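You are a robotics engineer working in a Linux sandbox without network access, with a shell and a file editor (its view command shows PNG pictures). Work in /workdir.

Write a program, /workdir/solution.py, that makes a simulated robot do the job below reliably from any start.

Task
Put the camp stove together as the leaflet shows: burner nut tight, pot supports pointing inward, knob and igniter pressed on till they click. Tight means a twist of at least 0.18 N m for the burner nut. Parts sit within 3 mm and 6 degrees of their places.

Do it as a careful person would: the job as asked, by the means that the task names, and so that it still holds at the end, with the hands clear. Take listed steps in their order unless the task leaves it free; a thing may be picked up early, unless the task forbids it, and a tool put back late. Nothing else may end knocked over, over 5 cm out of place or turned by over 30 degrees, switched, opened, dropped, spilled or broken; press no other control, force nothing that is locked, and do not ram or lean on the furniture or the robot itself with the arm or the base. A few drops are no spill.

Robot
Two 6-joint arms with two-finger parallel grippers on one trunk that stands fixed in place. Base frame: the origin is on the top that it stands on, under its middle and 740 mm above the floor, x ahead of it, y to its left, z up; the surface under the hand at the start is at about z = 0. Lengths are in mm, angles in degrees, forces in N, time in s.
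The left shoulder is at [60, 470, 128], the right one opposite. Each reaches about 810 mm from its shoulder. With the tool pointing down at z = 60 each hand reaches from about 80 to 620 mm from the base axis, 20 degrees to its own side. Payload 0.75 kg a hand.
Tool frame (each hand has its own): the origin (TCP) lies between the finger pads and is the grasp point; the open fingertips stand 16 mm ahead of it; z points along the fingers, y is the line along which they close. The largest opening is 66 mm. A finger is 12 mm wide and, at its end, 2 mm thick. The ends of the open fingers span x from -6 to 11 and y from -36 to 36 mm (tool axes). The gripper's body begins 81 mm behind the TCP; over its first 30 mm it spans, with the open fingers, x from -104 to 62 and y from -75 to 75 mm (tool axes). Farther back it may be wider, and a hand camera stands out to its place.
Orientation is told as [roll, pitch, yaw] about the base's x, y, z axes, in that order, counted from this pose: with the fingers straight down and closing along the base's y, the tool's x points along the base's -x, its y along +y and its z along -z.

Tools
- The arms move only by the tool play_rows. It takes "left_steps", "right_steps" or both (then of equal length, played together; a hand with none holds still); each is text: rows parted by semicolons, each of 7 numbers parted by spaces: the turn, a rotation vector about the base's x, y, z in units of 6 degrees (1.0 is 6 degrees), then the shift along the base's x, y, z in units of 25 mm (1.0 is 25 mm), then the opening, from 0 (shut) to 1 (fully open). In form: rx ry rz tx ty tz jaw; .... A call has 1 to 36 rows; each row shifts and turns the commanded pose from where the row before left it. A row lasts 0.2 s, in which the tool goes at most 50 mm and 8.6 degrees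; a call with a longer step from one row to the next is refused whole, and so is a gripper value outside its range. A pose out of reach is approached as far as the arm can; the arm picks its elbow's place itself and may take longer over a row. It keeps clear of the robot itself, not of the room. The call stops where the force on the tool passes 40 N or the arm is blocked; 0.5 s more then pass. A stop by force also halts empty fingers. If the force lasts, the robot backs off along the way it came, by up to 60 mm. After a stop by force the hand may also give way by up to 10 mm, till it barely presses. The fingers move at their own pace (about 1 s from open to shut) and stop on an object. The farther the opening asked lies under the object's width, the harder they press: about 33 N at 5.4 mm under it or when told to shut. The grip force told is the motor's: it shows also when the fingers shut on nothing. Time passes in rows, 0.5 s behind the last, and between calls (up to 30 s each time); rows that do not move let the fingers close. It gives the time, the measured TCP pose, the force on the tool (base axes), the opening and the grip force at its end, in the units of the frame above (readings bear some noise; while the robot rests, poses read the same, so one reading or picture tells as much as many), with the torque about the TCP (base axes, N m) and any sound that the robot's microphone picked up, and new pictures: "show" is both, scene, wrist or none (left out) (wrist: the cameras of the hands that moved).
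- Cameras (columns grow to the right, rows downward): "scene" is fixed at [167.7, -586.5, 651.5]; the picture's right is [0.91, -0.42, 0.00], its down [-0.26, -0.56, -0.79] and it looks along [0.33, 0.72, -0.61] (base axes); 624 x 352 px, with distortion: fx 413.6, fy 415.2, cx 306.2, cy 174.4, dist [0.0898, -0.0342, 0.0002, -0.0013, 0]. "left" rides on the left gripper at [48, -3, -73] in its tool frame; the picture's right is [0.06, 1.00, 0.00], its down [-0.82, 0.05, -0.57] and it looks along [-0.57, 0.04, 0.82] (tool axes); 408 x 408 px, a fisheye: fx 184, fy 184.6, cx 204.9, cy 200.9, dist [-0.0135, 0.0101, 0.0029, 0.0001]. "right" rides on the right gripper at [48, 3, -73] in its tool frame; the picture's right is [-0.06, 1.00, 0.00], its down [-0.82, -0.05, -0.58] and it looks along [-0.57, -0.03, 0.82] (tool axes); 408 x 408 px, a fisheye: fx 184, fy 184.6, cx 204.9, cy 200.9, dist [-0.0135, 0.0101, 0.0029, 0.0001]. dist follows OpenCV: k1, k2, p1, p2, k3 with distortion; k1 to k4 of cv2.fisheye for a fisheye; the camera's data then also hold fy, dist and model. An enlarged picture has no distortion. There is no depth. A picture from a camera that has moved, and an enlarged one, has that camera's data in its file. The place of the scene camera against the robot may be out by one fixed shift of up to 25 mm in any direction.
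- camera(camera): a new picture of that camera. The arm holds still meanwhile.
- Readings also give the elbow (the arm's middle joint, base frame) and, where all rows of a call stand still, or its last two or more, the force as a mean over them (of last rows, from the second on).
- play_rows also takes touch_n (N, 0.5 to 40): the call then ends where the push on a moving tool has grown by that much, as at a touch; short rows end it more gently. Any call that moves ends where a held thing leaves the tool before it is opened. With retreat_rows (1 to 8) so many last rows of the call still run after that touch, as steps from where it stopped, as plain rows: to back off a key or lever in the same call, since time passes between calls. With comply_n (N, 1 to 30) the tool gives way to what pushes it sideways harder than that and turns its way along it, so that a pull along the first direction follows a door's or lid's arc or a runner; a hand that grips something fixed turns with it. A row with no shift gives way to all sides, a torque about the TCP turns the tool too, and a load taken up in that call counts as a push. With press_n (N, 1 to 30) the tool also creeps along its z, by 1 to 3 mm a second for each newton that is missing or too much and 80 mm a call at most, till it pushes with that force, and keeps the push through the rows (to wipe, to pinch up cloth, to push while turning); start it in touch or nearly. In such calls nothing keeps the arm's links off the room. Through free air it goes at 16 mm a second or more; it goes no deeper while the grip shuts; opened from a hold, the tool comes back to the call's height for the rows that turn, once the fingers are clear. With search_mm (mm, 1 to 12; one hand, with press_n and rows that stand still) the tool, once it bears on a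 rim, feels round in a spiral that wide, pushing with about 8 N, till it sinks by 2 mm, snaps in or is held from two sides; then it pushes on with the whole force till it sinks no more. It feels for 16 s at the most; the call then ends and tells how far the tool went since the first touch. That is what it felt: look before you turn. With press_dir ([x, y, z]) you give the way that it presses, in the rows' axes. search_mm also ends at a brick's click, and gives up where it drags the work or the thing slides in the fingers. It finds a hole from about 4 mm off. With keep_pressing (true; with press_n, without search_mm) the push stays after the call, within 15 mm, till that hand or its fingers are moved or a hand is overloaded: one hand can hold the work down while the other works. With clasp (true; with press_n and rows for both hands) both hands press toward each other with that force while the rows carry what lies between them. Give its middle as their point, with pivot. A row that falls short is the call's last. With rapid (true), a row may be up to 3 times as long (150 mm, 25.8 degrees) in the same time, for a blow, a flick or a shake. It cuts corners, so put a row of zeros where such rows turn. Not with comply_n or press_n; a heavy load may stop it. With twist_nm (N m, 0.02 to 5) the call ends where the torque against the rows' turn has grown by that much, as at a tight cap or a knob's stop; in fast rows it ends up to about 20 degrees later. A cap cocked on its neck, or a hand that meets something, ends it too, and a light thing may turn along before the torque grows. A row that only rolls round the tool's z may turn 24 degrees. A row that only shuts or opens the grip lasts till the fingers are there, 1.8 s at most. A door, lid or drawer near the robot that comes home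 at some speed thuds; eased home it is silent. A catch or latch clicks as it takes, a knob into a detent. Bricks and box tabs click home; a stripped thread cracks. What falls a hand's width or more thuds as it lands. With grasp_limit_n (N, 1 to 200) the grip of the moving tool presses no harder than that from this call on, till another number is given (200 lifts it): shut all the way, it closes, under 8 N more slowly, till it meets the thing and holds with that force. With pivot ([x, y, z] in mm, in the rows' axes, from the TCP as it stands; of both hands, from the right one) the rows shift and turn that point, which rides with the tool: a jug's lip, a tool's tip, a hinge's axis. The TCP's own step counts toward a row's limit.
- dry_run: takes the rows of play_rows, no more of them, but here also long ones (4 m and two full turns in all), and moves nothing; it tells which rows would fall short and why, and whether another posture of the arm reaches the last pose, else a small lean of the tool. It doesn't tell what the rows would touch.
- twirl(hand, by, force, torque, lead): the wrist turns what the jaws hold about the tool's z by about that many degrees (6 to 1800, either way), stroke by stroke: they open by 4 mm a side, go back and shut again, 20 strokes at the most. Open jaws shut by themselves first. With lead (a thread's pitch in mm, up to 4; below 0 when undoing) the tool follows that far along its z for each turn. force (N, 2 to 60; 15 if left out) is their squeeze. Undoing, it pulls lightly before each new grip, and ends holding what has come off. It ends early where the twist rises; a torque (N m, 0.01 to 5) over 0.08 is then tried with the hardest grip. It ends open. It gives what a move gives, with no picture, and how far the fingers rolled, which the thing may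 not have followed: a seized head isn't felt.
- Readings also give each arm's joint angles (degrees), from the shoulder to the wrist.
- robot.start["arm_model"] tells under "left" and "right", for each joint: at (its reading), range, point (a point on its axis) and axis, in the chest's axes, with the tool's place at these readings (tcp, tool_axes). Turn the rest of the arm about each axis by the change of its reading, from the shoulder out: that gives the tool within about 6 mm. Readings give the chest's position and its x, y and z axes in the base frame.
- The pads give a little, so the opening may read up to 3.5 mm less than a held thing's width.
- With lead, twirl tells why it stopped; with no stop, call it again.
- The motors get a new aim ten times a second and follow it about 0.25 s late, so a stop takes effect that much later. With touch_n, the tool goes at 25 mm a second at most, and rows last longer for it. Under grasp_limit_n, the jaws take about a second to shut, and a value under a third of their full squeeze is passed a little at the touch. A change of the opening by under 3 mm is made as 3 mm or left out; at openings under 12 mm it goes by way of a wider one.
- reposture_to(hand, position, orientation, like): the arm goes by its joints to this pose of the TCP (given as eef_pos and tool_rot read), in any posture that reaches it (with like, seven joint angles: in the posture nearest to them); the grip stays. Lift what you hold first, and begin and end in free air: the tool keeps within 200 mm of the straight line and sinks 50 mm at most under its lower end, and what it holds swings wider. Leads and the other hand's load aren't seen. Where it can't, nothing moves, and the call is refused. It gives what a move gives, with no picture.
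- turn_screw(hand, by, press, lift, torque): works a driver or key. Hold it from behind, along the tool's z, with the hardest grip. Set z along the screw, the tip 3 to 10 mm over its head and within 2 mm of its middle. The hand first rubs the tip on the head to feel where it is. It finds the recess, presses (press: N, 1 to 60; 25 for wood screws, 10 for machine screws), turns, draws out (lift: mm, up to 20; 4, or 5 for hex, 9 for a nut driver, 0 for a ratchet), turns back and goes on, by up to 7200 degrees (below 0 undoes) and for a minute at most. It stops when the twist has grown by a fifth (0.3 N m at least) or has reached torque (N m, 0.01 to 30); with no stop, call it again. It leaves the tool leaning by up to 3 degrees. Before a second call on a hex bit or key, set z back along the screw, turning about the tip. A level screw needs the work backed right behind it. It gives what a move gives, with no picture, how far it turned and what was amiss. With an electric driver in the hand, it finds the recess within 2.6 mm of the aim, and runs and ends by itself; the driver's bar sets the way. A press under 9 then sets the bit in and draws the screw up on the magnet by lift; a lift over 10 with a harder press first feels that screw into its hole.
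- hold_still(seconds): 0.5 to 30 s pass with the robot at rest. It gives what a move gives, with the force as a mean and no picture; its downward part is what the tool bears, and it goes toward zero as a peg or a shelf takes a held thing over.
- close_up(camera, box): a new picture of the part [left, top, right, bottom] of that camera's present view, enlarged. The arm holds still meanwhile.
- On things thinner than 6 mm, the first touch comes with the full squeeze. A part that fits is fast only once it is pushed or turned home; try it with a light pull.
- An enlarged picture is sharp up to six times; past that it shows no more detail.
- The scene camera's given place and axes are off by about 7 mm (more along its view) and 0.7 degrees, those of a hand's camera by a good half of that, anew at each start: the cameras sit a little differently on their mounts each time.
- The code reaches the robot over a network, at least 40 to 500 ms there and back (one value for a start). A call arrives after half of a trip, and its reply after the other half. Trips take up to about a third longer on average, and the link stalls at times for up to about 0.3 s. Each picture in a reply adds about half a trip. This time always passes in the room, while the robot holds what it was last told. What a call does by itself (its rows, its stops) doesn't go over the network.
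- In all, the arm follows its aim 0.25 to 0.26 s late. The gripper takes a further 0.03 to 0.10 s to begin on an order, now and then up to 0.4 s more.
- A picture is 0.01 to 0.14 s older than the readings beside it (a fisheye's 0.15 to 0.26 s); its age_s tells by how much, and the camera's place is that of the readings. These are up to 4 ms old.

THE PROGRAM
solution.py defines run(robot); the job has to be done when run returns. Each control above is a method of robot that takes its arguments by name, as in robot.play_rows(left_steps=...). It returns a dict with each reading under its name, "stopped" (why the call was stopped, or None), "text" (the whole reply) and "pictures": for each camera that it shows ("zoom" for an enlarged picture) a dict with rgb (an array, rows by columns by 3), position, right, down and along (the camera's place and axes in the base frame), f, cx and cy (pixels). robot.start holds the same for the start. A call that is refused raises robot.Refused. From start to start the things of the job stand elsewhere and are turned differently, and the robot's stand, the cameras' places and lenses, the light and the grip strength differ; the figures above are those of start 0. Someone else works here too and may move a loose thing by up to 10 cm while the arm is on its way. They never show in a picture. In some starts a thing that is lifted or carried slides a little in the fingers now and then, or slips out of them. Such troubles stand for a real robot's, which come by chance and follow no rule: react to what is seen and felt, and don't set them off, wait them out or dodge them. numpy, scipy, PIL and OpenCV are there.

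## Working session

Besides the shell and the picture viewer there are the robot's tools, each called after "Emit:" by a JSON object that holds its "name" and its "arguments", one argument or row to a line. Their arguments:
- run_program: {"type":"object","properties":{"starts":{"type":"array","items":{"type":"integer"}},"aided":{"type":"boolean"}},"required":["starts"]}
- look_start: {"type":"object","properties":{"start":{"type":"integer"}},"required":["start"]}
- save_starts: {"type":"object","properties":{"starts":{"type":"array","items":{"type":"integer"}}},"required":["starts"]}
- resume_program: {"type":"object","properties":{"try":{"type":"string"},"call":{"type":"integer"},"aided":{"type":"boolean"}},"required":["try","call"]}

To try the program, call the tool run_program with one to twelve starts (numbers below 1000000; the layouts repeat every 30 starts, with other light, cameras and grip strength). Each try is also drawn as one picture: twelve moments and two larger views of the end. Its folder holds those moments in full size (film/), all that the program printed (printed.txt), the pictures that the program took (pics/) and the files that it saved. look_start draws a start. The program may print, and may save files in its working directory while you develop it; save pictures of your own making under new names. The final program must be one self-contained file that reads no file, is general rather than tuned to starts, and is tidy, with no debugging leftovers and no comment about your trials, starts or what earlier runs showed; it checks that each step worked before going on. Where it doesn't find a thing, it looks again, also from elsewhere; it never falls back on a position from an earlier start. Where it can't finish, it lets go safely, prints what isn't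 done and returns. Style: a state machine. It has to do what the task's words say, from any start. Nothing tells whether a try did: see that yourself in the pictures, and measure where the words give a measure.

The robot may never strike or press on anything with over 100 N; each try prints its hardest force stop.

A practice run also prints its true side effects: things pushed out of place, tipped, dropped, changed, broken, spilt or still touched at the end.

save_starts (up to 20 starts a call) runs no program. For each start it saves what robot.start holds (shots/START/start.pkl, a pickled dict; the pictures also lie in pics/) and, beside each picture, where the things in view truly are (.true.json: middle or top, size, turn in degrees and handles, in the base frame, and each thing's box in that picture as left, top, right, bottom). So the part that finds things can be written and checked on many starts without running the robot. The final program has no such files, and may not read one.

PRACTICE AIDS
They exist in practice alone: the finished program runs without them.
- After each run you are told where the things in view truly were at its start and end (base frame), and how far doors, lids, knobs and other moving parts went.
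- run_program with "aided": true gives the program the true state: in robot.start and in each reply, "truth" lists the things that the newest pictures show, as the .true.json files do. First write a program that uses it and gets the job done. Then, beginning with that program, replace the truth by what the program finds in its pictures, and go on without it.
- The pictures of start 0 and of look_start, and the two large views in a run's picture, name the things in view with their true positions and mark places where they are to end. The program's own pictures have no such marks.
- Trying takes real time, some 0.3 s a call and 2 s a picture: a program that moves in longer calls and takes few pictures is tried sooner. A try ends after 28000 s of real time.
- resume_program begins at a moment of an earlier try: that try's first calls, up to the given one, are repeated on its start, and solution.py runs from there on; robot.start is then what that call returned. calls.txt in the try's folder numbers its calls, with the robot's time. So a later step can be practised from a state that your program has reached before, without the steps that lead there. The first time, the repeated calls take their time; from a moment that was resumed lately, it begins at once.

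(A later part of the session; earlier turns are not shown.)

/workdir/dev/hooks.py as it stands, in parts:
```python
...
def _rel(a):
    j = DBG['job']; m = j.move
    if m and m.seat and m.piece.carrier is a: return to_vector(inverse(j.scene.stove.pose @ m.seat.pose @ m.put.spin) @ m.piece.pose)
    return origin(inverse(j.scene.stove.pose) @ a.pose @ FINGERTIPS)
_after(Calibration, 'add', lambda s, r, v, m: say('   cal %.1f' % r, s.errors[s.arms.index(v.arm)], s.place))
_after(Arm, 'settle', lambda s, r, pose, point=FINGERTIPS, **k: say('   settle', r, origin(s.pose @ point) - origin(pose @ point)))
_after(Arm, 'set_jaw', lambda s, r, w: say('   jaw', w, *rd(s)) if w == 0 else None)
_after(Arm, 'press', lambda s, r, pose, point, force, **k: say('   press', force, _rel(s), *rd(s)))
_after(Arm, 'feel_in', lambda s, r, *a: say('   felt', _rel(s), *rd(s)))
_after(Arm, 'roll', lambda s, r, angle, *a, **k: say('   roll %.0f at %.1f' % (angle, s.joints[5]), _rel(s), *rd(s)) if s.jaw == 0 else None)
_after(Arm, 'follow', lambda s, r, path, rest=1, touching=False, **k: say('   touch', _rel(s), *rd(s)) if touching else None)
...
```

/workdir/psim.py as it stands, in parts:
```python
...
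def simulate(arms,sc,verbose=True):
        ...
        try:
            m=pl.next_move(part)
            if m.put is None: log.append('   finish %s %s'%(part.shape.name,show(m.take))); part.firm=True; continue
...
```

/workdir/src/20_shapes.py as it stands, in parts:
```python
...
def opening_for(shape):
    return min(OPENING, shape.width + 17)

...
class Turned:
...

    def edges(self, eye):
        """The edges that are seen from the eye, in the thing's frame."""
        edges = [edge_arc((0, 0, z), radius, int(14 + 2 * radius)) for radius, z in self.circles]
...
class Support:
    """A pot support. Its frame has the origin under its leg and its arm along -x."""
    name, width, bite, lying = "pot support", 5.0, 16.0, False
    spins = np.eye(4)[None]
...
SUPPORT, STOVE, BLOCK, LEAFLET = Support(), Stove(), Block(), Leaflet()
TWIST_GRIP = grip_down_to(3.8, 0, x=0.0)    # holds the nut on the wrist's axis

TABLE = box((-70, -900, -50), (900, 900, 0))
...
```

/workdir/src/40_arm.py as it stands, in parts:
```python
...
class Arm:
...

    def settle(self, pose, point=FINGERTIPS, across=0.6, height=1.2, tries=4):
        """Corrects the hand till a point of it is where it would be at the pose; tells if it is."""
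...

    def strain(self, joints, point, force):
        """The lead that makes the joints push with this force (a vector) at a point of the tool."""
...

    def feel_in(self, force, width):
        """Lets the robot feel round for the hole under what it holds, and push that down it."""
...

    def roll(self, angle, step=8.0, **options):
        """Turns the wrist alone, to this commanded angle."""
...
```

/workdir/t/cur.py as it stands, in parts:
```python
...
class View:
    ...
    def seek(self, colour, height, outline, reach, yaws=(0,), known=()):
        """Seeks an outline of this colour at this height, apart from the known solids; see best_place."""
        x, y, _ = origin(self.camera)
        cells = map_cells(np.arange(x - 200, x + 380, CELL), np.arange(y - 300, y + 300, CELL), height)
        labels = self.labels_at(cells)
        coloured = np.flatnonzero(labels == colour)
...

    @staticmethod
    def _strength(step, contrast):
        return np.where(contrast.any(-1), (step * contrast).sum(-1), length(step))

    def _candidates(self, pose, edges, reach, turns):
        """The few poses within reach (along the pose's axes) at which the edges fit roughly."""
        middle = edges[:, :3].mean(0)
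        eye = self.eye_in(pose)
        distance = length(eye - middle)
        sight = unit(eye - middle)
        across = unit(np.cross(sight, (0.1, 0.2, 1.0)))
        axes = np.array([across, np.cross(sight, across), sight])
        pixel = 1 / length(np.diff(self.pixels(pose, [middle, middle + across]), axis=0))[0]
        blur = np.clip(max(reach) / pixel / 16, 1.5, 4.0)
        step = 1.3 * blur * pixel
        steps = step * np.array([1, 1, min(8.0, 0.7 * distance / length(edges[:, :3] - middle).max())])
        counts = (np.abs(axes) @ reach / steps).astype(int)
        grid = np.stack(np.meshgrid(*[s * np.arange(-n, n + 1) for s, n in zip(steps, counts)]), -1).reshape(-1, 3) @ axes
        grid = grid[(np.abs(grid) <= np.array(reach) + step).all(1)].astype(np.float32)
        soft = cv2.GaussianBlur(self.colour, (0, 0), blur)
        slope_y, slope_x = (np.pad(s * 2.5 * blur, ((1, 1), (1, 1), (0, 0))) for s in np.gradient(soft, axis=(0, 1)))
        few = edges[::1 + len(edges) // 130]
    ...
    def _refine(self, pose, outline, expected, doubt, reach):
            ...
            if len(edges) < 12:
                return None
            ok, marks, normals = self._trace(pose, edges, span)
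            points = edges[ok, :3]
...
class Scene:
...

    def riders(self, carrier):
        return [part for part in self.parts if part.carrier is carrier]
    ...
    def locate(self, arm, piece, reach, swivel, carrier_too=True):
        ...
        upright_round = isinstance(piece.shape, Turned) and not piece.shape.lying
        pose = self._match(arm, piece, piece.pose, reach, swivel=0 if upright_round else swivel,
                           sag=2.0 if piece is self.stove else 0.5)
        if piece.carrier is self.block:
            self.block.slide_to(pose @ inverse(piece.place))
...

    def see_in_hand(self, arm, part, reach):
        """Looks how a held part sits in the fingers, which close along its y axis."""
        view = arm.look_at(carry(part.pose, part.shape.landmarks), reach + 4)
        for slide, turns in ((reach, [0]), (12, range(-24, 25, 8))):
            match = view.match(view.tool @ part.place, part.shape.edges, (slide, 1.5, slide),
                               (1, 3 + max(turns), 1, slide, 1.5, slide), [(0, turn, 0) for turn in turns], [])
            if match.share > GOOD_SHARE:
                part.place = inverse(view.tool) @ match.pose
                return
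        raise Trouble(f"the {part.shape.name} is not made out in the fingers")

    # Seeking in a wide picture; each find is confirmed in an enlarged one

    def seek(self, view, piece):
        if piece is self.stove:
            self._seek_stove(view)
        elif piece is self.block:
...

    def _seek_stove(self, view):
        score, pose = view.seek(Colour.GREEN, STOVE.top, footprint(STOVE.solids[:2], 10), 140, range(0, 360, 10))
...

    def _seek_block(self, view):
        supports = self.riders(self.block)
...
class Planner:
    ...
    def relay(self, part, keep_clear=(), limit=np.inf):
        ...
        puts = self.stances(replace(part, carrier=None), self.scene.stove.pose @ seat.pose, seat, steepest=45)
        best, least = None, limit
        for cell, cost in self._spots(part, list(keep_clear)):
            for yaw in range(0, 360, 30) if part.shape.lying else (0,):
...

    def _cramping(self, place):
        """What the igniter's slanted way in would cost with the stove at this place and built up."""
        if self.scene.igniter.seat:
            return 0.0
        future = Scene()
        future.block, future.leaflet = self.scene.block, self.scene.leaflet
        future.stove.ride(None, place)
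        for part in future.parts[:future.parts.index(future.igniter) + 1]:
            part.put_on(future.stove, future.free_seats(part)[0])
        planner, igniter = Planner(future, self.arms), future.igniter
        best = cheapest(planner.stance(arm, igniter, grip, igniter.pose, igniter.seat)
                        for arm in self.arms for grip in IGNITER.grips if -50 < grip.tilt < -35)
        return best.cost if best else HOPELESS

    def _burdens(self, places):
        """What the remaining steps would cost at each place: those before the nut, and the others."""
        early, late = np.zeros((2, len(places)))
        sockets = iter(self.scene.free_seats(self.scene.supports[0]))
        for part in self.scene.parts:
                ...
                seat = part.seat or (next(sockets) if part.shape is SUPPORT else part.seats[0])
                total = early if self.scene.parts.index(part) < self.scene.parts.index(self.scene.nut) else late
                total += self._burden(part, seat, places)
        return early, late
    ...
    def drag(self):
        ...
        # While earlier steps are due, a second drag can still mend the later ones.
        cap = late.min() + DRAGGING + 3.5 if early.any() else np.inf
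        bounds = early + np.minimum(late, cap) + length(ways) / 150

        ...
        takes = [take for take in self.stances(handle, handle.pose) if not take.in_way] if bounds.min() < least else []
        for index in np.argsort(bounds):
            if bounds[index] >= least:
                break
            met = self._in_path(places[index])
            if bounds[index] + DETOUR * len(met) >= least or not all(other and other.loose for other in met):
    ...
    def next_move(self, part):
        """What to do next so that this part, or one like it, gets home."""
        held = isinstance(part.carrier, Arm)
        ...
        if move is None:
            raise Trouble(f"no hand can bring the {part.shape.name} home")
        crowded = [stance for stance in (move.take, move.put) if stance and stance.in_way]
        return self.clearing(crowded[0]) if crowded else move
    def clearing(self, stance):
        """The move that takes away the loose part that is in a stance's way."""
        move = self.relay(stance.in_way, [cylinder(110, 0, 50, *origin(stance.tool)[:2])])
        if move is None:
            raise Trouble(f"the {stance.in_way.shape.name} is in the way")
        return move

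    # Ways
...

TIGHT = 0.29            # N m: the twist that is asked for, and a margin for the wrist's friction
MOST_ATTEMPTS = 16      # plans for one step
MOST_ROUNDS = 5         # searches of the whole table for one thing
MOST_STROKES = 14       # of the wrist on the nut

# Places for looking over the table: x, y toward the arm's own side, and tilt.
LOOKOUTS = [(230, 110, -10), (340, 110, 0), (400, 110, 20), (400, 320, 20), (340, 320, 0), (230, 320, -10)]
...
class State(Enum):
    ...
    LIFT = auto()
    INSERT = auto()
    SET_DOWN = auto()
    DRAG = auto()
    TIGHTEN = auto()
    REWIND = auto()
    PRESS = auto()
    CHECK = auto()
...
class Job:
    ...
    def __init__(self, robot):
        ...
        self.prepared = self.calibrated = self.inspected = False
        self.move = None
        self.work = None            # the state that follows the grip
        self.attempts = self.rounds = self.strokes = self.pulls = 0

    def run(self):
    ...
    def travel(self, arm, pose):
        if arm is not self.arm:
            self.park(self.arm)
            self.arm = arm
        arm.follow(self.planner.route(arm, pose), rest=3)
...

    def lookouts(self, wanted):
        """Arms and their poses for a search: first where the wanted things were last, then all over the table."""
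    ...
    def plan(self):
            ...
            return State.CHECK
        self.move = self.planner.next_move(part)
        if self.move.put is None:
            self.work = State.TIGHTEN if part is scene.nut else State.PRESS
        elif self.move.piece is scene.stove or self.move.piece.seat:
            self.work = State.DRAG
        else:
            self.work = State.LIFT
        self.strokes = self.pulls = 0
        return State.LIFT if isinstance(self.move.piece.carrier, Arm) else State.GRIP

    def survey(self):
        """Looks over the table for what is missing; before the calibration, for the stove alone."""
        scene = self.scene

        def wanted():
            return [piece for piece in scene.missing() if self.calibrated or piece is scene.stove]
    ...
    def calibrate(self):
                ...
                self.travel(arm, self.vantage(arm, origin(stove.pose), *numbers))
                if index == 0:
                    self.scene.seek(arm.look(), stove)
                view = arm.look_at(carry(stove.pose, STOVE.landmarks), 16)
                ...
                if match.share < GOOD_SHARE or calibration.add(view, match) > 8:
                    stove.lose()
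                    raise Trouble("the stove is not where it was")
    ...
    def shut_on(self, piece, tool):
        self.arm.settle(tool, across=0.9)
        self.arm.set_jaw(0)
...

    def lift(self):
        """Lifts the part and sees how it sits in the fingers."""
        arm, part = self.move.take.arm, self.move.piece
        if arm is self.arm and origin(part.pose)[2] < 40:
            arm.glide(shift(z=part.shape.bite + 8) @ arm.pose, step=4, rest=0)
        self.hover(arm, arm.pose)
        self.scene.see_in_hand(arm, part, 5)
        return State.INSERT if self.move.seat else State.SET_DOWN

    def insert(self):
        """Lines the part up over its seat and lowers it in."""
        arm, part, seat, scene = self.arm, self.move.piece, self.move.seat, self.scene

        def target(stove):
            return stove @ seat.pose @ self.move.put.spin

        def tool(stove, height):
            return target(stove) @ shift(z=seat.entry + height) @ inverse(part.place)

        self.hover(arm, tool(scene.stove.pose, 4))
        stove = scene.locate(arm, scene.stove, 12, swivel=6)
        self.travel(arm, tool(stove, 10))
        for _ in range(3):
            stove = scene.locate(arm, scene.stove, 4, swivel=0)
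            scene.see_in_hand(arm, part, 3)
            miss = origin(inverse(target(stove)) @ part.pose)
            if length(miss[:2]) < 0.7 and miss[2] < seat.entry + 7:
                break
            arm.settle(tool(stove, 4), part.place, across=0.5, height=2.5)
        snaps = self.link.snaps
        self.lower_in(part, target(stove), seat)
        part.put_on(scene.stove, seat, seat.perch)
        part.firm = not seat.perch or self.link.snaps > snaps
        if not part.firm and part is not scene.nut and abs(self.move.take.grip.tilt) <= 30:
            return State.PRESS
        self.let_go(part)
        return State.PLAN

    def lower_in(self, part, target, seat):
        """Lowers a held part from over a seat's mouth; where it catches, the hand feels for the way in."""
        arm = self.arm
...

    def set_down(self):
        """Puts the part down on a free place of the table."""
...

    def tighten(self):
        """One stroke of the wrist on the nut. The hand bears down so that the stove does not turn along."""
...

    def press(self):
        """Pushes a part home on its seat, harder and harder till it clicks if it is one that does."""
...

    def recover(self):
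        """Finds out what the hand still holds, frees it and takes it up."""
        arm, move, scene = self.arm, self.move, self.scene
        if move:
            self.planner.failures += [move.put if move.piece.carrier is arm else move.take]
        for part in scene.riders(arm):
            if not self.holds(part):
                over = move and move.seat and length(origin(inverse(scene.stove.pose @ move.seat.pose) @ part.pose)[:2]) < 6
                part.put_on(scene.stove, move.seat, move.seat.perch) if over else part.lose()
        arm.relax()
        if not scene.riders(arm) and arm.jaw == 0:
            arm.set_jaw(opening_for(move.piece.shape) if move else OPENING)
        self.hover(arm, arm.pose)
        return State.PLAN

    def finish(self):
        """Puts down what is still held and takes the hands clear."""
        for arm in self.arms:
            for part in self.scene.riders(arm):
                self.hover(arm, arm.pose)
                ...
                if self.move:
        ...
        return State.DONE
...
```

View /workdir/t/m.png

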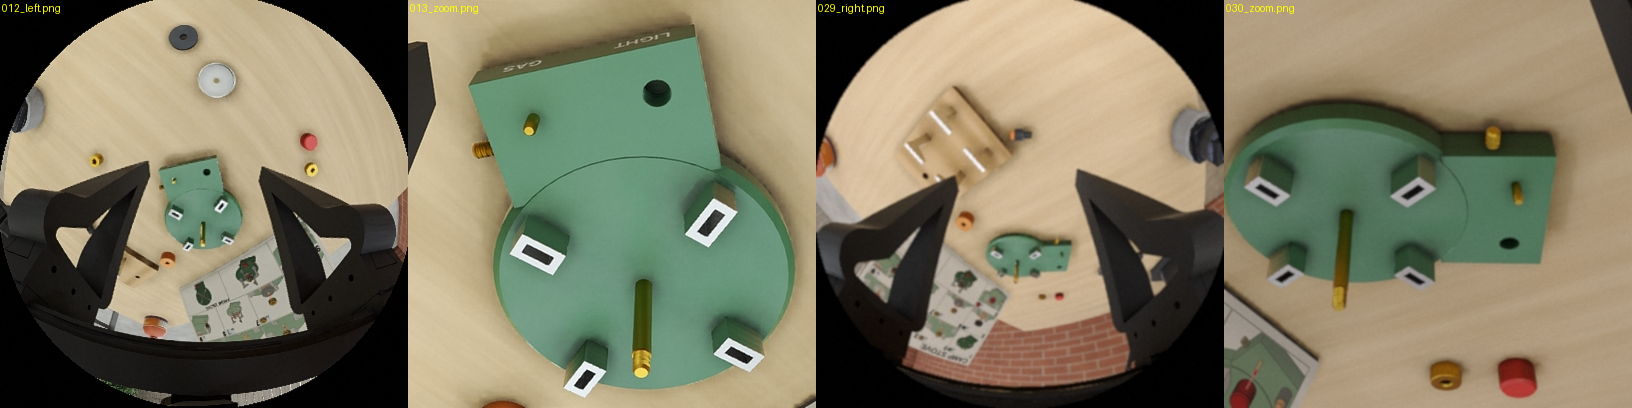

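```bash
cd /workdir && cp -r src src_013 && cat > t/p3.py <<'EOF'
from ed import *
# ---- shapes
sub(SH, '''    return min(OPENING, shape.width + 17)''', '''    return min(OPENING, shape.width + (12 if shape.lying else 17))''')
between(SH, '''    name, width, bite, lying = "pot support"''', '''    def edges(self, eye):
        ridge''', '''    name, width, radius, bite, lying = "pot support", 5.0, 30.0, 48.0, False
    rest, spins = np.eye(4), np.eye(4)[None]
    solids = [box((-7, -2.5, 0), (7, 2.5, 72)), box((-30, -2.5, 58), (10, 2.5, 72))]
    landmarks = np.array([(7, 0, 0), (-7, 0, 0), (10, 0, 74), (-30, 0, 74)], float)
    # Held low, it does not swing in the pads. The camera sees the foot only from the side without the arm.
    grips = [grip_down_to(26, tilt, yaw, cost)
             for tilt, yaw, cost in ((0, 180, 0), (15, 180, 1.5), (-15, 180, 2), (0, 0, 4), (15, 0, 4.5))]

''')
sub(SH, '''TWIST_GRIP = grip_down_to(3.8, 0, x=0.0)    # holds the nut on the wrist's axis
''', '''SPIN_GRIP = grip_down_to(3.8, 0, x=0.0)     # holds the nut on the wrist's axis
PULL_GRIP = grip_down_to(5.5, 0)            # holds it with the pads' whole width, well clear of the disc
''')
# ---- vision
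sub(V, '''        x, y, _ = origin(self.camera)
        cells = map_cells(np.arange(x - 200, x + 380, CELL), np.arange(y - 300, y + 300, CELL), height)
''', '''        x, y, _ = carry(self.camera, (0, 0, 170))
        cells = map_cells(np.arange(x - 300, min(x + 300, 720), CELL), np.arange(y - 300, y + 300, CELL), height)
''')
# ---- arm
between(A, '    def settle(', '    def strain(', '''    def settle(self, pose, point=FINGERTIPS, across=0.6, height=1.0):
        """Corrects the hand till a point of it is where it would be at the pose, asking less with each try."""
        for ease in np.linspace(1, 2.5, 8):
            miss = origin(self.pose @ point) - origin(pose @ point)
            if length(miss[:2]) < ease * across and abs(miss[2]) < ease * height:
                return
            self.follow([self.joints_for(pose)], rest=2)

''')
between(A, '    def feel_in(', '    def roll(', '')
# ---- scene
sub(SC, '''        pose = self._match(arm, piece, piece.pose, reach, swivel=0 if upright_round else swivel,
                           sag=2.0 if piece is self.stove else 0.5)
''', '''        pose = self._match(arm, piece, piece.pose, reach, swivel=0 if upright_round else swivel)
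''')
between(SC, '    def see_in_hand(', '    # Seeking in a wide', '''    def see_in_hand(self, arm, part, reach):
        """Looks how a held part sits in the fingers, which close along its y axis; tells if it was made out."""
        view = arm.look_at(carry(part.pose, part.shape.landmarks), reach + 4)
        matches = []
        for slide, turns in ((reach, (-4, 0, 4)), (12, range(-24, 25, 8))):
            matches.append(view.match(view.tool @ part.place, part.shape.edges, (slide, 1.5, slide),
                                      (1, 3 + max(turns), 1, slide, 1.5, slide), [(0, turn, 0) for turn in turns],
                                      self.blockers(part)))
            if matches[0].share > 0.75:
                break
        best = max(matches, key=lambda match: match.share * match.found)
        if best.share > GOOD_SHARE:
            part.place = inverse(view.tool) @ best.pose
        return best.share > GOOD_SHARE

''')
between(SC, '    def _seek_stove(', '    def _seek_block(', '''    @staticmethod
    def spot_stove(view):
        """The stove's rough pose in a wide picture, or None."""
        score, pose = view.seek(Colour.GREEN, STOVE.top, footprint(STOVE.solids[:2], 10), 140, range(0, 360, 10))
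        return pose if score > 0.62 else None

    def sight_stove(self, arm, rough):
        """An enlarged view of the stove and its match, for an arm that may be far from where it is read."""
        view = arm.look_at(carry(rough, STOVE.landmarks), 20)
        blockers = self.solids(but=[self.stove] + self.riders(self.stove))
        return view, view.match_resting(STOVE, rough, blockers, 18, swivel=9, sag=4, rise=22)

    def _seek_stove(self, view):
        rough = self.spot_stove(view)
        if rough is not None:
            self.stove.place = rough
            match = self.sight_stove(view.arm, rough)[1]
            if match.share > GOOD_SHARE:
                self.stove.slide_to(match.pose)

''')
sub(SC, '''        blockers = self.solids(but=[self.stove] + self.riders(self.stove))
        return view, view.match_resting(STOVE, rough, blockers, 18, swivel=9, sag=4, rise=22)
''', '''        self.stove.place = rough
        return view, view.match_resting(STOVE, rough, self.blockers(self.stove), 18, swivel=9, sag=4, rise=22)
''')
sub(SC, '''            self.stove.place = rough
            match = self.sight_stove''', '''            match = self.sight_stove''')
# ---- planner
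s=open(P).read().replace('TWIST_GRIP','SPIN_GRIP'); open(P,'w').write(s)
sub(P, '''        best, least = None, limit
        for cell, cost in self._spots(part, list(keep_clear)):''', '''        best, least = None, limit
        for cell, cost in self._spots(part, list(keep_clear)) if takes else ():''')
between(P, '    def _cramping(', '    def _burdens(', '''    def _cramping(self, place):
        """What it would cost to get at the igniter and its hole with the stove at this place and built up."""
        if self.scene.igniter.seat:
            return 0.0
        future = Scene()
        future.block, future.leaflet = self.scene.block, self.scene.leaflet
        future.stove.ride(None, place)
        planner, igniter = Planner(future, self.arms), future.igniter
        for part in future.parts[:future.parts.index(igniter)]:
            part.put_on(future.stove, future.free_seats(part)[0])
        seat = igniter.seats[0]
        stances = [cheapest(planner.stance(arm, igniter, grip, place @ seat.pose, seat)
                            for arm in self.arms for grip in IGNITER.grips if -50 < grip.tilt < -35)]
        if not self.scene.igniter.lost:
            stances.append(cheapest(planner.stances(igniter, self.scene.igniter.pose)))
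        return sum(stance.cost if stance else HOPELESS for stance in stances)

''')
sub(P, '''        cap = late.min() + DRAGGING + 3.5 if early.any() else np.inf
''', '''        cap = late.min() + DRAGGING + 3.5 if not all(part.firm for part in self.scene.before(nut)) else np.inf
''')
sub(P, '''                total = early if self.scene.parts.index(part) < self.scene.parts.index(self.scene.nut) else late
''', '''                total = early if part in self.scene.before(self.scene.nut) else late
''')
sub(P, '''future.parts[:future.parts.index(igniter)]''', '''future.before(igniter)''')
sub(SC, '''    def riders(self, carrier):''', '''    def before(self, part):
        return self.parts[:self.parts.index(part)]

    def riders(self, carrier):''')
sub(P, '''        for index in np.argsort(bounds):
            if bounds[index] >= least:
                break
''', '''        for index in np.argsort(bounds)[:150]:
            if bounds[index] >= least:
                break
''')
sub(P, '''        """What to do next so that this part, or one like it, gets home."""''', '''        """What to do next so that this part, or one like it, gets home; None if no hand can do anything."""''')
sub(P, '''            raise Trouble(f"no hand can bring the {part.shape.name} home")
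''', '''            return None
''')
sub(P, '''        move = self.relay(stance.in_way, [cylinder(110, 0, 50, *origin(stance.tool)[:2])])
        if move is None:
            raise Trouble(f"the {stance.in_way.shape.name} is in the way")
        return move
''', '''        return self.relay(stance.in_way, [cylinder(110, 0, 50, *origin(stance.tool)[:2])])
''')
sub(P, '''        """The move that takes away the loose part that is in a stance's way."""''', '''        """The move that takes away the loose part that is in a stance's way, or None."""''')

# ---- job
sub(J, '''TIGHT = 0.29            # N m''', '''TIGHT = 0.27            # N m''')
sub(J, '''MOST_STROKES = 14       # of the wrist on the nut
''', '''MOST_STROKES = 14       # of the wrist on the nut
MOST_TAPS = 15          # on a seat's mouth, with a new look after every third
''')
sub(J, '''    INSERT = auto()
''', '''    APPROACH = auto()
    ALIGN = auto()
    TAP = auto()
    LOWER = auto()
''')
sub(J, '''    TIGHTEN = auto()
    REWIND = auto()
''', '''    RUN_DOWN = auto()
    REWIND = auto()
    TIGHTEN = auto()
''')
sub(J, '''        self.attempts = self.rounds = self.strokes = self.pulls = 0
''', '''        self.goal = None            # the held part's pose on its seat, as the arm at work sees it
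        self.attempts = self.rounds = self.taps = self.strokes = self.pulls = 0
''')
between(J, '''    @staticmethod
    def vantage''', '''    def lookouts(''', '''    def raised(self, height):
        """The tool's pose with the held part at this height over its seat."""
        return self.goal @ shift(z=height) @ inverse(self.move.piece.place)

    def held_height(self):
        """How far the held part is above its seat."""
        part = self.move.piece
        if not self.holds(part):
            raise Trouble(f"the {part.shape.name} slipped out")
        return origin(inverse(self.goal) @ part.pose)[2]

    def see_held(self, reach):
        if not self.holds(self.move.piece) or not self.scene.see_in_hand(self.arm, self.move.piece, reach):
            raise Trouble(f"the {self.move.piece.shape.name} is not made out in the fingers")

    @staticmethod
    def vantage(arm, point, nearer, aside, height, yaw, tilt):
        """A pose for looking at a point of the table, well short of where the leaflet may stand."""
        distance = np.clip(length((point - arm.shoulder)[:2]) - nearer, 190, 530)
        outward = about_y(-max(distance - 460, 0) / 3.5)     # a leaning hand reaches farther
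        pose = (standing(*arm.shoulder[:2], arm.azimuth(point) + aside) @ shift(distance, 0, height)
                @ outward @ pointing_down(yaw, tilt))
        pose[0, 3] = min(pose[0, 3], 400)
        return pose

''')
between(J, '''        self.move = self.planner.next_move(part)''', '''    def survey(''', '''        self.move = self.planner.next_move(part)
        if self.move is None:
            if part.loose:
                part.lose()
            raise Trouble(f"no hand can bring the {part.shape.name} home")
        if self.move.put is None:
            self.work = State.RUN_DOWN if part is scene.nut else State.PRESS
        elif self.move.piece is scene.stove or self.move.piece.seat:
            self.work = State.DRAG
        else:
            self.work = State.LIFT
        self.taps = self.strokes = self.pulls = 0
        return State.LIFT if isinstance(self.move.piece.carrier, Arm) else State.GRIP

''')
sub(J, '''        self.move = None
        self.attempts += 1''', '''        self.move = self.goal = None
        self.attempts += 1''')
between(J, '''                if index == 0:
                    self.scene.seek''', '''                    stove.lose()''', '''                spotted = self.scene.spot_stove(arm.look()) if index == 0 else None
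                view, match = self.scene.sight_stove(arm, stove.pose if spotted is None else spotted)
                if match.share < GOOD_SHARE or calibration.add(view, match) > 8:
''')
sub(J, '''        self.arm.settle(tool, across=0.9)''', '''        self.arm.settle(tool, across=0.8)''')
between(J, '''    def lift(self):''', '''    def set_down(self):''', '''    def lift(self):
        """Lifts the part, slowly at first, and sees how it sits in the fingers."""
        arm, part = self.move.take.arm, self.move.piece
        if arm is self.arm and origin(part.pose)[2] < 40:
            arm.glide(shift(z=24) @ arm.pose, step=4, rest=0)
        self.hover(arm, arm.pose)
        self.see_held(5)
        return State.APPROACH if self.move.seat else State.SET_DOWN

    def aim_at_seat(self, stove):
        self.goal = stove @ self.move.seat.pose @ self.move.put.spin

    def approach(self):
        """Carries the part over its seat."""
        scene, entry = self.scene, self.move.seat.entry
        self.aim_at_seat(scene.stove.pose)
        self.hover(self.arm, self.raised(entry + 4))
        self.aim_at_seat(scene.locate(self.arm, scene.stove, 12, swivel=6))
        self.see_held(3)
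        self.travel(self.arm, self.raised(entry + 9))
        return State.ALIGN

    def align(self):
        """Looks at the seat and the held part from close by."""
        self.aim_at_seat(self.scene.locate(self.arm, self.scene.stove, 4, swivel=0))
        self.see_held(3)
        return State.TAP

    def tap(self):
        """Lowers the part gently into the seat's mouth; where it meets the rim instead, it is raised again."""
        arm, part, seat = self.arm, self.move.piece, self.move.seat
        if self.taps == MOST_TAPS:
            raise Trouble(f"the {part.shape.name} does not go in")
        self.taps += 1
        arm.settle(self.raised(seat.entry + 3.5), part.place, across=0.7, height=2.0)
        for asked, needed in ((3, 1.2), (7, 4.5)):
            arm.glide(self.raised(max(seat.entry - asked, seat.perch - 1)), step=2.5, rest=2, touching=True)
            if self.held_height() > max(seat.entry - needed, seat.perch + 1.8):
                arm.glide(self.raised(seat.entry + 4), step=3, rest=2)
                return State.TAP if self.taps % 3 else State.ALIGN
        return State.LOWER

    def lower(self):
        """Lets the part down onto its seat, and makes sure that it has not slid up in the fingers instead."""
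        arm, part, seat = self.arm, self.move.piece, self.move.seat
        snaps, height = self.link.snaps, self.held_height()
        if height > seat.perch + 2:
            arm.follow(arm.line(self.raised(height), self.raised(seat.perch - 1), 5), rest=2, touching=True)
        for force in (3, 8):
            arm.press(self.raised(max(seat.perch - 1, self.held_height() - 3)), part.place, force)
            if self.held_height() < seat.perch + 2:
                break
        self.scene.see_in_hand(arm, part, 3)
        if self.held_height() > seat.entry - 1.8:
            arm.glide(self.raised(seat.entry + 9), step=3, rest=2)
            return State.ALIGN
        part.put_on(self.scene.stove, seat, seat.perch)
        part.firm = not seat.perch or self.link.snaps > snaps
        if not part.firm and part is not self.scene.nut and abs(self.move.take.grip.tilt) <= 30:
            return State.PRESS
        self.let_go(part)
        return State.PLAN

''')
between(J, '''    def tighten(self):''', '''    def press(self):''', '''    def run_down(self):
        """One stroke of the wrist on the nut; it ends early where the nut comes to bear."""
        arm, nut = self.arm, self.scene.nut
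        arm.press(arm.pose, FINGERTIPS, 5)
        bears = arm.roll(WIND, 10 if nut.clearance < 2.2 else 18, twist_nm=0.08)["stopped"]
        self.work = State.TIGHTEN if bears else State.RUN_DOWN
        return State.REWIND

    def rewind(self):
        """Opens, turns the wrist back and takes the nut anew."""
        arm, nut = self.arm, self.scene.nut
        self.strokes += 1
        if self.strokes > MOST_STROKES:
            raise Trouble("the burner nut does not get tight")
        arm.relax()
        arm.set_jaw(opening_for(NUT))
        arm.roll(-WIND, 22)
        self.scene.locate(arm, self.scene.stove, 4, swivel=27 if nut.clearance < 3 else 9)
        centre = origin(self.scene.locate(arm, nut, 3, swivel=0, carrier_too=False))
        self.goal = standing(*centre[:2], bearing(-arm.pose[:3, 0]), centre[2])
        self.shut_on(nut, self.goal @ inverse((PULL_GRIP if self.work is State.TIGHTEN else SPIN_GRIP).held))
        return self.work

    def tighten(self):
        """Pulls the nut tight by the wrist's torque. The hand bears down so that the stove does not turn along."""
        arm, nut = self.arm, self.scene.nut
        arm.press(arm.pose, FINGERTIPS, min(11 + 2 * self.pulls, 17))
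        self.pulls += 1
        farthest = arm.joints[5] + 32
        while arm.twist < TIGHT and arm.aim[5] < farthest:
            arm.roll(arm.aim[5] + np.clip((TIGHT - arm.twist) / 0.02, 2, 5))
        clear_of_disc = origin(inverse(self.goal) @ arm.pose @ FINGERTIPS)[2] > 1.3
        nut.firm = arm.twist >= TIGHT and clear_of_disc
        if not nut.firm:
            self.work = State.TIGHTEN if arm.twist > TIGHT / 2 else State.RUN_DOWN
            return State.REWIND
        self.let_go(nut)
        self.scene.locate(arm, self.scene.stove, 6, swivel=27)
        return State.PLAN

''')
between(J, '''    def recover(self):''', '''        self.park(self.arm)
        return State.DONE''', '''    def recover(self):
        """Finds out what the hand still holds. A part that is in its seat is left there."""
        arm, move, scene = self.arm, self.move, self.scene
        if move:
            self.planner.failures.append(move.put if move.piece.carrier is arm else move.take)
        for part in scene.riders(arm):
            place = None if self.goal is None else origin(inverse(self.goal) @ part.pose)
            if place is not None and length(place[:2]) < 4 and place[2] < move.seat.entry - 3:
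                part.put_on(scene.stove, move.seat, move.seat.perch)
            elif not self.holds(part):
                part.lose()
        arm.relax()
        if not scene.riders(arm) and arm.jaw == 0:
            arm.set_jaw(opening_for(move.piece.shape) if move else OPENING)
        arm.glide(self.planner.ascent(arm, arm.pose)[1], step=6, rest=0)
        self.hover(arm, arm.pose)
        return State.PLAN

    def finish(self):
        """Puts down what is still held and takes the hands clear."""
        for arm in self.arms:
            for part in self.scene.riders(arm):
                self.hover(arm, arm.pose)
                self.move = self.planner.relay(part)
                if self.move:
                    self.set_down()
''')
# hooks
H='/workdir/dev/hooks.py'
sub(H, '''_after(Arm, 'feel_in', lambda s, r, *a: say('   felt', _rel(s), *rd(s)))
''', '')
sub(H, '''say('   settle', r, origin''', '''say('   settle', origin''')
sub(H, '''    if m and m.seat and m.piece.carrier is a: return to_vector(inverse(j.scene.stove.pose @ m.seat.pose @ m.put.spin) @ m.piece.pose)''',
'''    if m and m.seat and m.piece.carrier is a and j.goal is not None: return to_vector(inverse(j.goal) @ m.piece.pose)''')
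EOF
python3 - < t/p3.py && sed -i 's/            m=pl.next_move(part)/            m=pl.next_move(part)\n            if m is None: raise S.Trouble("no move "+part.shape.name)/' psim.py && python3 build.py dev && time python3 psim.py 1 0 1 2 3 4 5 6 7 8 9 10 11 12 13 14 2>&1 | cut -c1-150
```

```text
< truncated: earlier output is in /tmp/bash_jobs.1000/bb9d88233b75/stdout >
0 -> l t10 q4 5 q6 -31 c0.0 = 0.2
   RELAY igniter to [ 115.7 -111.8]         r t110 q4 -23 q6 108 c1.2 -> r t110 q4 -19 q6 128 c0.3 = 1.9
   igniter                                  r t-45 q4 54 q6 -133 c0.9 -> r t-45 q4 -43 q6 -69 c0.7 = 1.5
   finish igniter l t0 q4 0 q6 -32 c0.0
   (2, np.float64(1.9), 45)
layout 1 [348.2 -93.2]
   DRAG [-173.2   53.2] to [175. -40.] by stove base r t0 q4 0 q6 4 c0.0 -> r t0 q4 0 q6 26 c0.0 = 0.0
   RELAY igniter to [381.8  14.3]           r t-90 q4 0 q6 5 c0.0 -> r t-90 q4 0 q6 -65 c0.4 = 0.4
   igniter                                  r t-45 q4 49 q6 -102 c0.7 -> r t-45 q4 33 q6 47 c0.6 = 1.3
   finish igniter r t0 q4 0 q6 3 c0.1
   (2, np.float64(1.3), 35)
layout 2 [181.   39.2]
   pot support                              r t-15 q4 14 q6 129 c0.3 -> r t-15 q4 -4 q6 -161 c0.9 = 3.1
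   igniter                                  r t-45 q4 -57 q6 106 c0.8 -> r t-45 q4 -67 q6 -60 c1.0 = 1.8
   finish igniter r t0 q4 0 q6 -21 c0.0
   (0, np.float64(3.1), 16)
layout 3 [186.1  88.4]
   DRAG [-11.1 -83.4] to [175.   5.] by stove base l t0 q4 0 q6 4 c0.0 -> l t0 q4 0 q6 0 c0.0 = 0.0
   igniter                                  r t-45 q4 48 q6 -146 c0.8 -> r t-45 q4 36 q6 55 c0.6 = 1.4
   finish igniter r t0 q4 0 q6 9 c0.1
   (1, np.float64(1.4), 20)
layout 4 [198.2 138.3]
   DRAG [-38.2 -88.3] to [160.  50.] by stove base l t0 q4 0 q6 4 c0.0 -> l t0 q4 0 q6 -4 c0.0 = 0.0
   pot support                              r t15 q4 10 q6 -37 c0.0 -> r t15 q4 -1 q6 6 c0.1 = 4.7
   RELAY igniter to [335.7   8.3]           r t-90 q4 0 q6 -24 c0.0 -> r t-90 q4 0 q6 -91 c0.1 = 0.1
   igniter                                  r t-45 q4 42 q6 -111 c0.8 -> r t-45 q4 56 q6 59 c0.8 = 1.7
   finish igniter r t0 q4 0 q6 -34 c0.0
   (2, np.float64(4.7), 36)
layout 5 [ 430. -100.]
   DRAG [-180.  -15.] to [ 250. -115.] by stove base r t0 q4 0 q6 4 c0.0 -> r t0 q4 0 q6 21 c0.0 = 0.0
   RELAY igniter to [153.5  40. ]           r t90 q4 0 q6 20 c0.0 -> r t90 q4 0 q6 76 c0.1 = 0.1
   igniter                                  r t-45 q4 39 q6 -120 c0.7 -> r t-45 q4 -17 q6 -22 c0.6 = 1.4
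   finish igniter r t0 q4 0 q6 66 c0.1
   (2, np.float64(1.4), 37)
layout 6 [343.  -21.6]
   pot support                              r t-15 q4 17 q6 116 c0.2 -> r t-15 q4 -3 q6 -167 c1.3 = 3.5
   RELAY igniter to [121.8  34.3]           r t-90 q4 0 q6 125 c0.2 -> r t-90 q4 0 q6 -38 c0.0 = 0.3
   igniter                                  r t-45 q4 72 q6 -110 c1.1 -> r t-45 q4 -40 q6 -59 c0.6 = 1.7
   finish igniter r t0 q4 0 q6 58 c0.1
   (1, np.float64(3.5), 50)
layout 7 [328.9 -95.6]
   DRAG [-48.9  70.6] to [280. -25.] by stove base r t0 q4 0 q6 -1 c0.0 -> r t0 q4 0 q6 7 c0.0 = 0.0
   RELAY igniter to [204.3 128.2]           r t-70 q4 4 q6 -12 c0.0 -> r t-70 q4 -17 q6 59 c0.1 = 0.5
   igniter                                  r t-45 q4 -53 q6 92 c0.7 -> r t-45 q4 -36 q6 -53 c0.6 = 1.3
   finish igniter l t0 q4 0 q6 -61 c0.1
   (2, np.float64(1.3), 45)
layout 8 [ 380.2 -131. ]
   DRAG [-85.2 106. ] to [295. -25.] by stove base r t0 q4 0 q6 3 c0.0 -> r t0 q4 0 q6 19 c0.0 = 0.0
   RELAY igniter to [121.8   5.7]           l t-90 q4 0 q6 -67 c0.4 -> l t-90 q4 0 q6 38 c0.0 = 0.5
   igniter                                  l t-45 q4 -76 q6 117 c1.2 -> l t-45 q4 -35 q6 -49 c0.6 = 1.7
   finish igniter l t0 q4 0 q6 20 c0.0
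   (2, np.float64(1.7), 47)
layout 9 [313.9 -10.6]
   pot support                              r t-15 q4 17 q6 112 c0.2 -> r t-15 q4 -2 q6 -168 c1.5 = 3.7
   RELAY igniter to [113.5 100. ]           r t110 q4 -4 q6 10 c0.0 -> r t110 q4 -20 q6 92 c0.2 = 0.6
   igniter                                  l t-45 q4 -37 q6 138 c0.7 -> l t-45 q4 36 q6 52 c0.6 = 1.3
   finish igniter r t0 q4 0 q6 56 c0.1
   (1, np.float64(3.7), 41)
layout 10 [301.  -56.2]
   pot support                              r t-15 q4 -12 q6 -42 c0.6 -> r t-15 q4 -5 q6 -159 c0.7 = 3.3
   RELAY igniter to [ 144.3 -168.2]         r t90 q4 0 q6 -102 c0.1 -> r t90 q4 0 q6 -71
Still running in the background as job /tmp/bash_jobs.1000/bb9d88233b75 (pid 5408).
```

```bash
cd /workdir && SNAP=013_start2:347 python3 build.py dev
```

```text
(no output)
```

Emit:
{"name": "resume_program", "arguments": {
  "try": "013_start2",
  "call": 347,
  "aided": true
}}

```text
start 2: the program ran to its end; ended at 1097 s after 221 calls; force stops 0; side effects: none; picture: runs/015_start2/film.png
truly, at the start (base frame, mm): camp stove base middle [187.0, 17.0, 43.0], turned 15.0 degrees; brass air collar middle [365.0, 101.0, 9.0], turned -91.0 degrees; wind guard middle [369.0, -20.0, 7.0], turned 4.0 degrees; copper burner head middle [286.0, 281.0, 12.0], turned -141.0 degrees; flame disc middle [108.0, 177.0, 5.0], turned -1.0 degrees; pot support middle [227.0, -205.0, 43.0], turned 92.0 degrees; pot support middle [230.0, -273.0, 43.0], turned -88.0 degrees; pot support middle [292.0, -203.0, 43.0], turned 92.0 degrees; pot support middle [295.0, -271.0, 43.0], turned -88.0 degrees; burner nut middle [381.0, 161.0, 6.0], turned 7.0 degrees; red gas knob middle [432.0, 102.0, 10.0], turned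 -153.0 degrees; push igniter middle [525.0, -208.0, 10.0], turned -114.0 degrees; slotted wooden block middle [294.0, -237.0, 10.0], turned -88.0 degrees; leaflet middle [596.0, 72.0, 133.0], turned -85.0 degrees
truly, at the end (base frame, mm): camp stove base middle [176.0, -3.0, 43.0], turned 21.0 degrees; brass air collar middle [168.0, 18.0, 31.0], turned -109.0 degrees; wind guard middle [168.0, 18.0, 46.0], turned 39.0 degrees; copper burner head middle [168.0, 19.0, 54.0], turned -96.0 degrees; flame disc middle [168.0, 19.0, 70.0], turned 154.0 degrees; pot support middle [363.0, 28.0, 9.0], turned -1.0 degrees; pot support middle [148.0, -27.0, 61.0], turned -114.0 degrees; pot support middle [123.0, 38.0, 61.0], turned 156.0 degrees; pot support middle [214.0, -1.0, 61.0], turned -24.0 degrees; burner nut middle [168.0, 18.0, 81.0], turned -59.0 degrees; red gas knob middle [432.0, 102.0, 10.0], turned -153.0 degrees; push igniter middle [525.0, -208.0, 10.0], turned -114.0 degrees; slotted wooden block middle [293.0, -236.0, 10.0], turned -88.0 degrees
[489] approach: the pot support is not made out in the fingers
[497] approach: the pot support is not made out in the fingers
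[502] lift: the pot support is not made out in the fingers
[507] lift: the pot support is not made out in the fingers
[512] lift: the pot support is not made out in the fingers
[517] lift: the pot support is not made out in the fingers
[522] lift: the pot support is not made out in the fingers
[527] lift: the pot support is not made out in the fingers
[532] lift: the pot support is not made out in the fingers
[537] lift: the pot support is not made out in the fingers
[542] lift: the pot support is not made out in the fingers
[545] plan: no hand can bring the pot support home
[548] plan: no hand can bring the pot support home
[551] plan: no hand can bring the pot support home
[554] plan: no hand can bring the pot support home
[557] plan: no hand can bring the pot support home
[568] Not done: pot support, igniter, gas knob.
cpu 38 s, 221 calls
```

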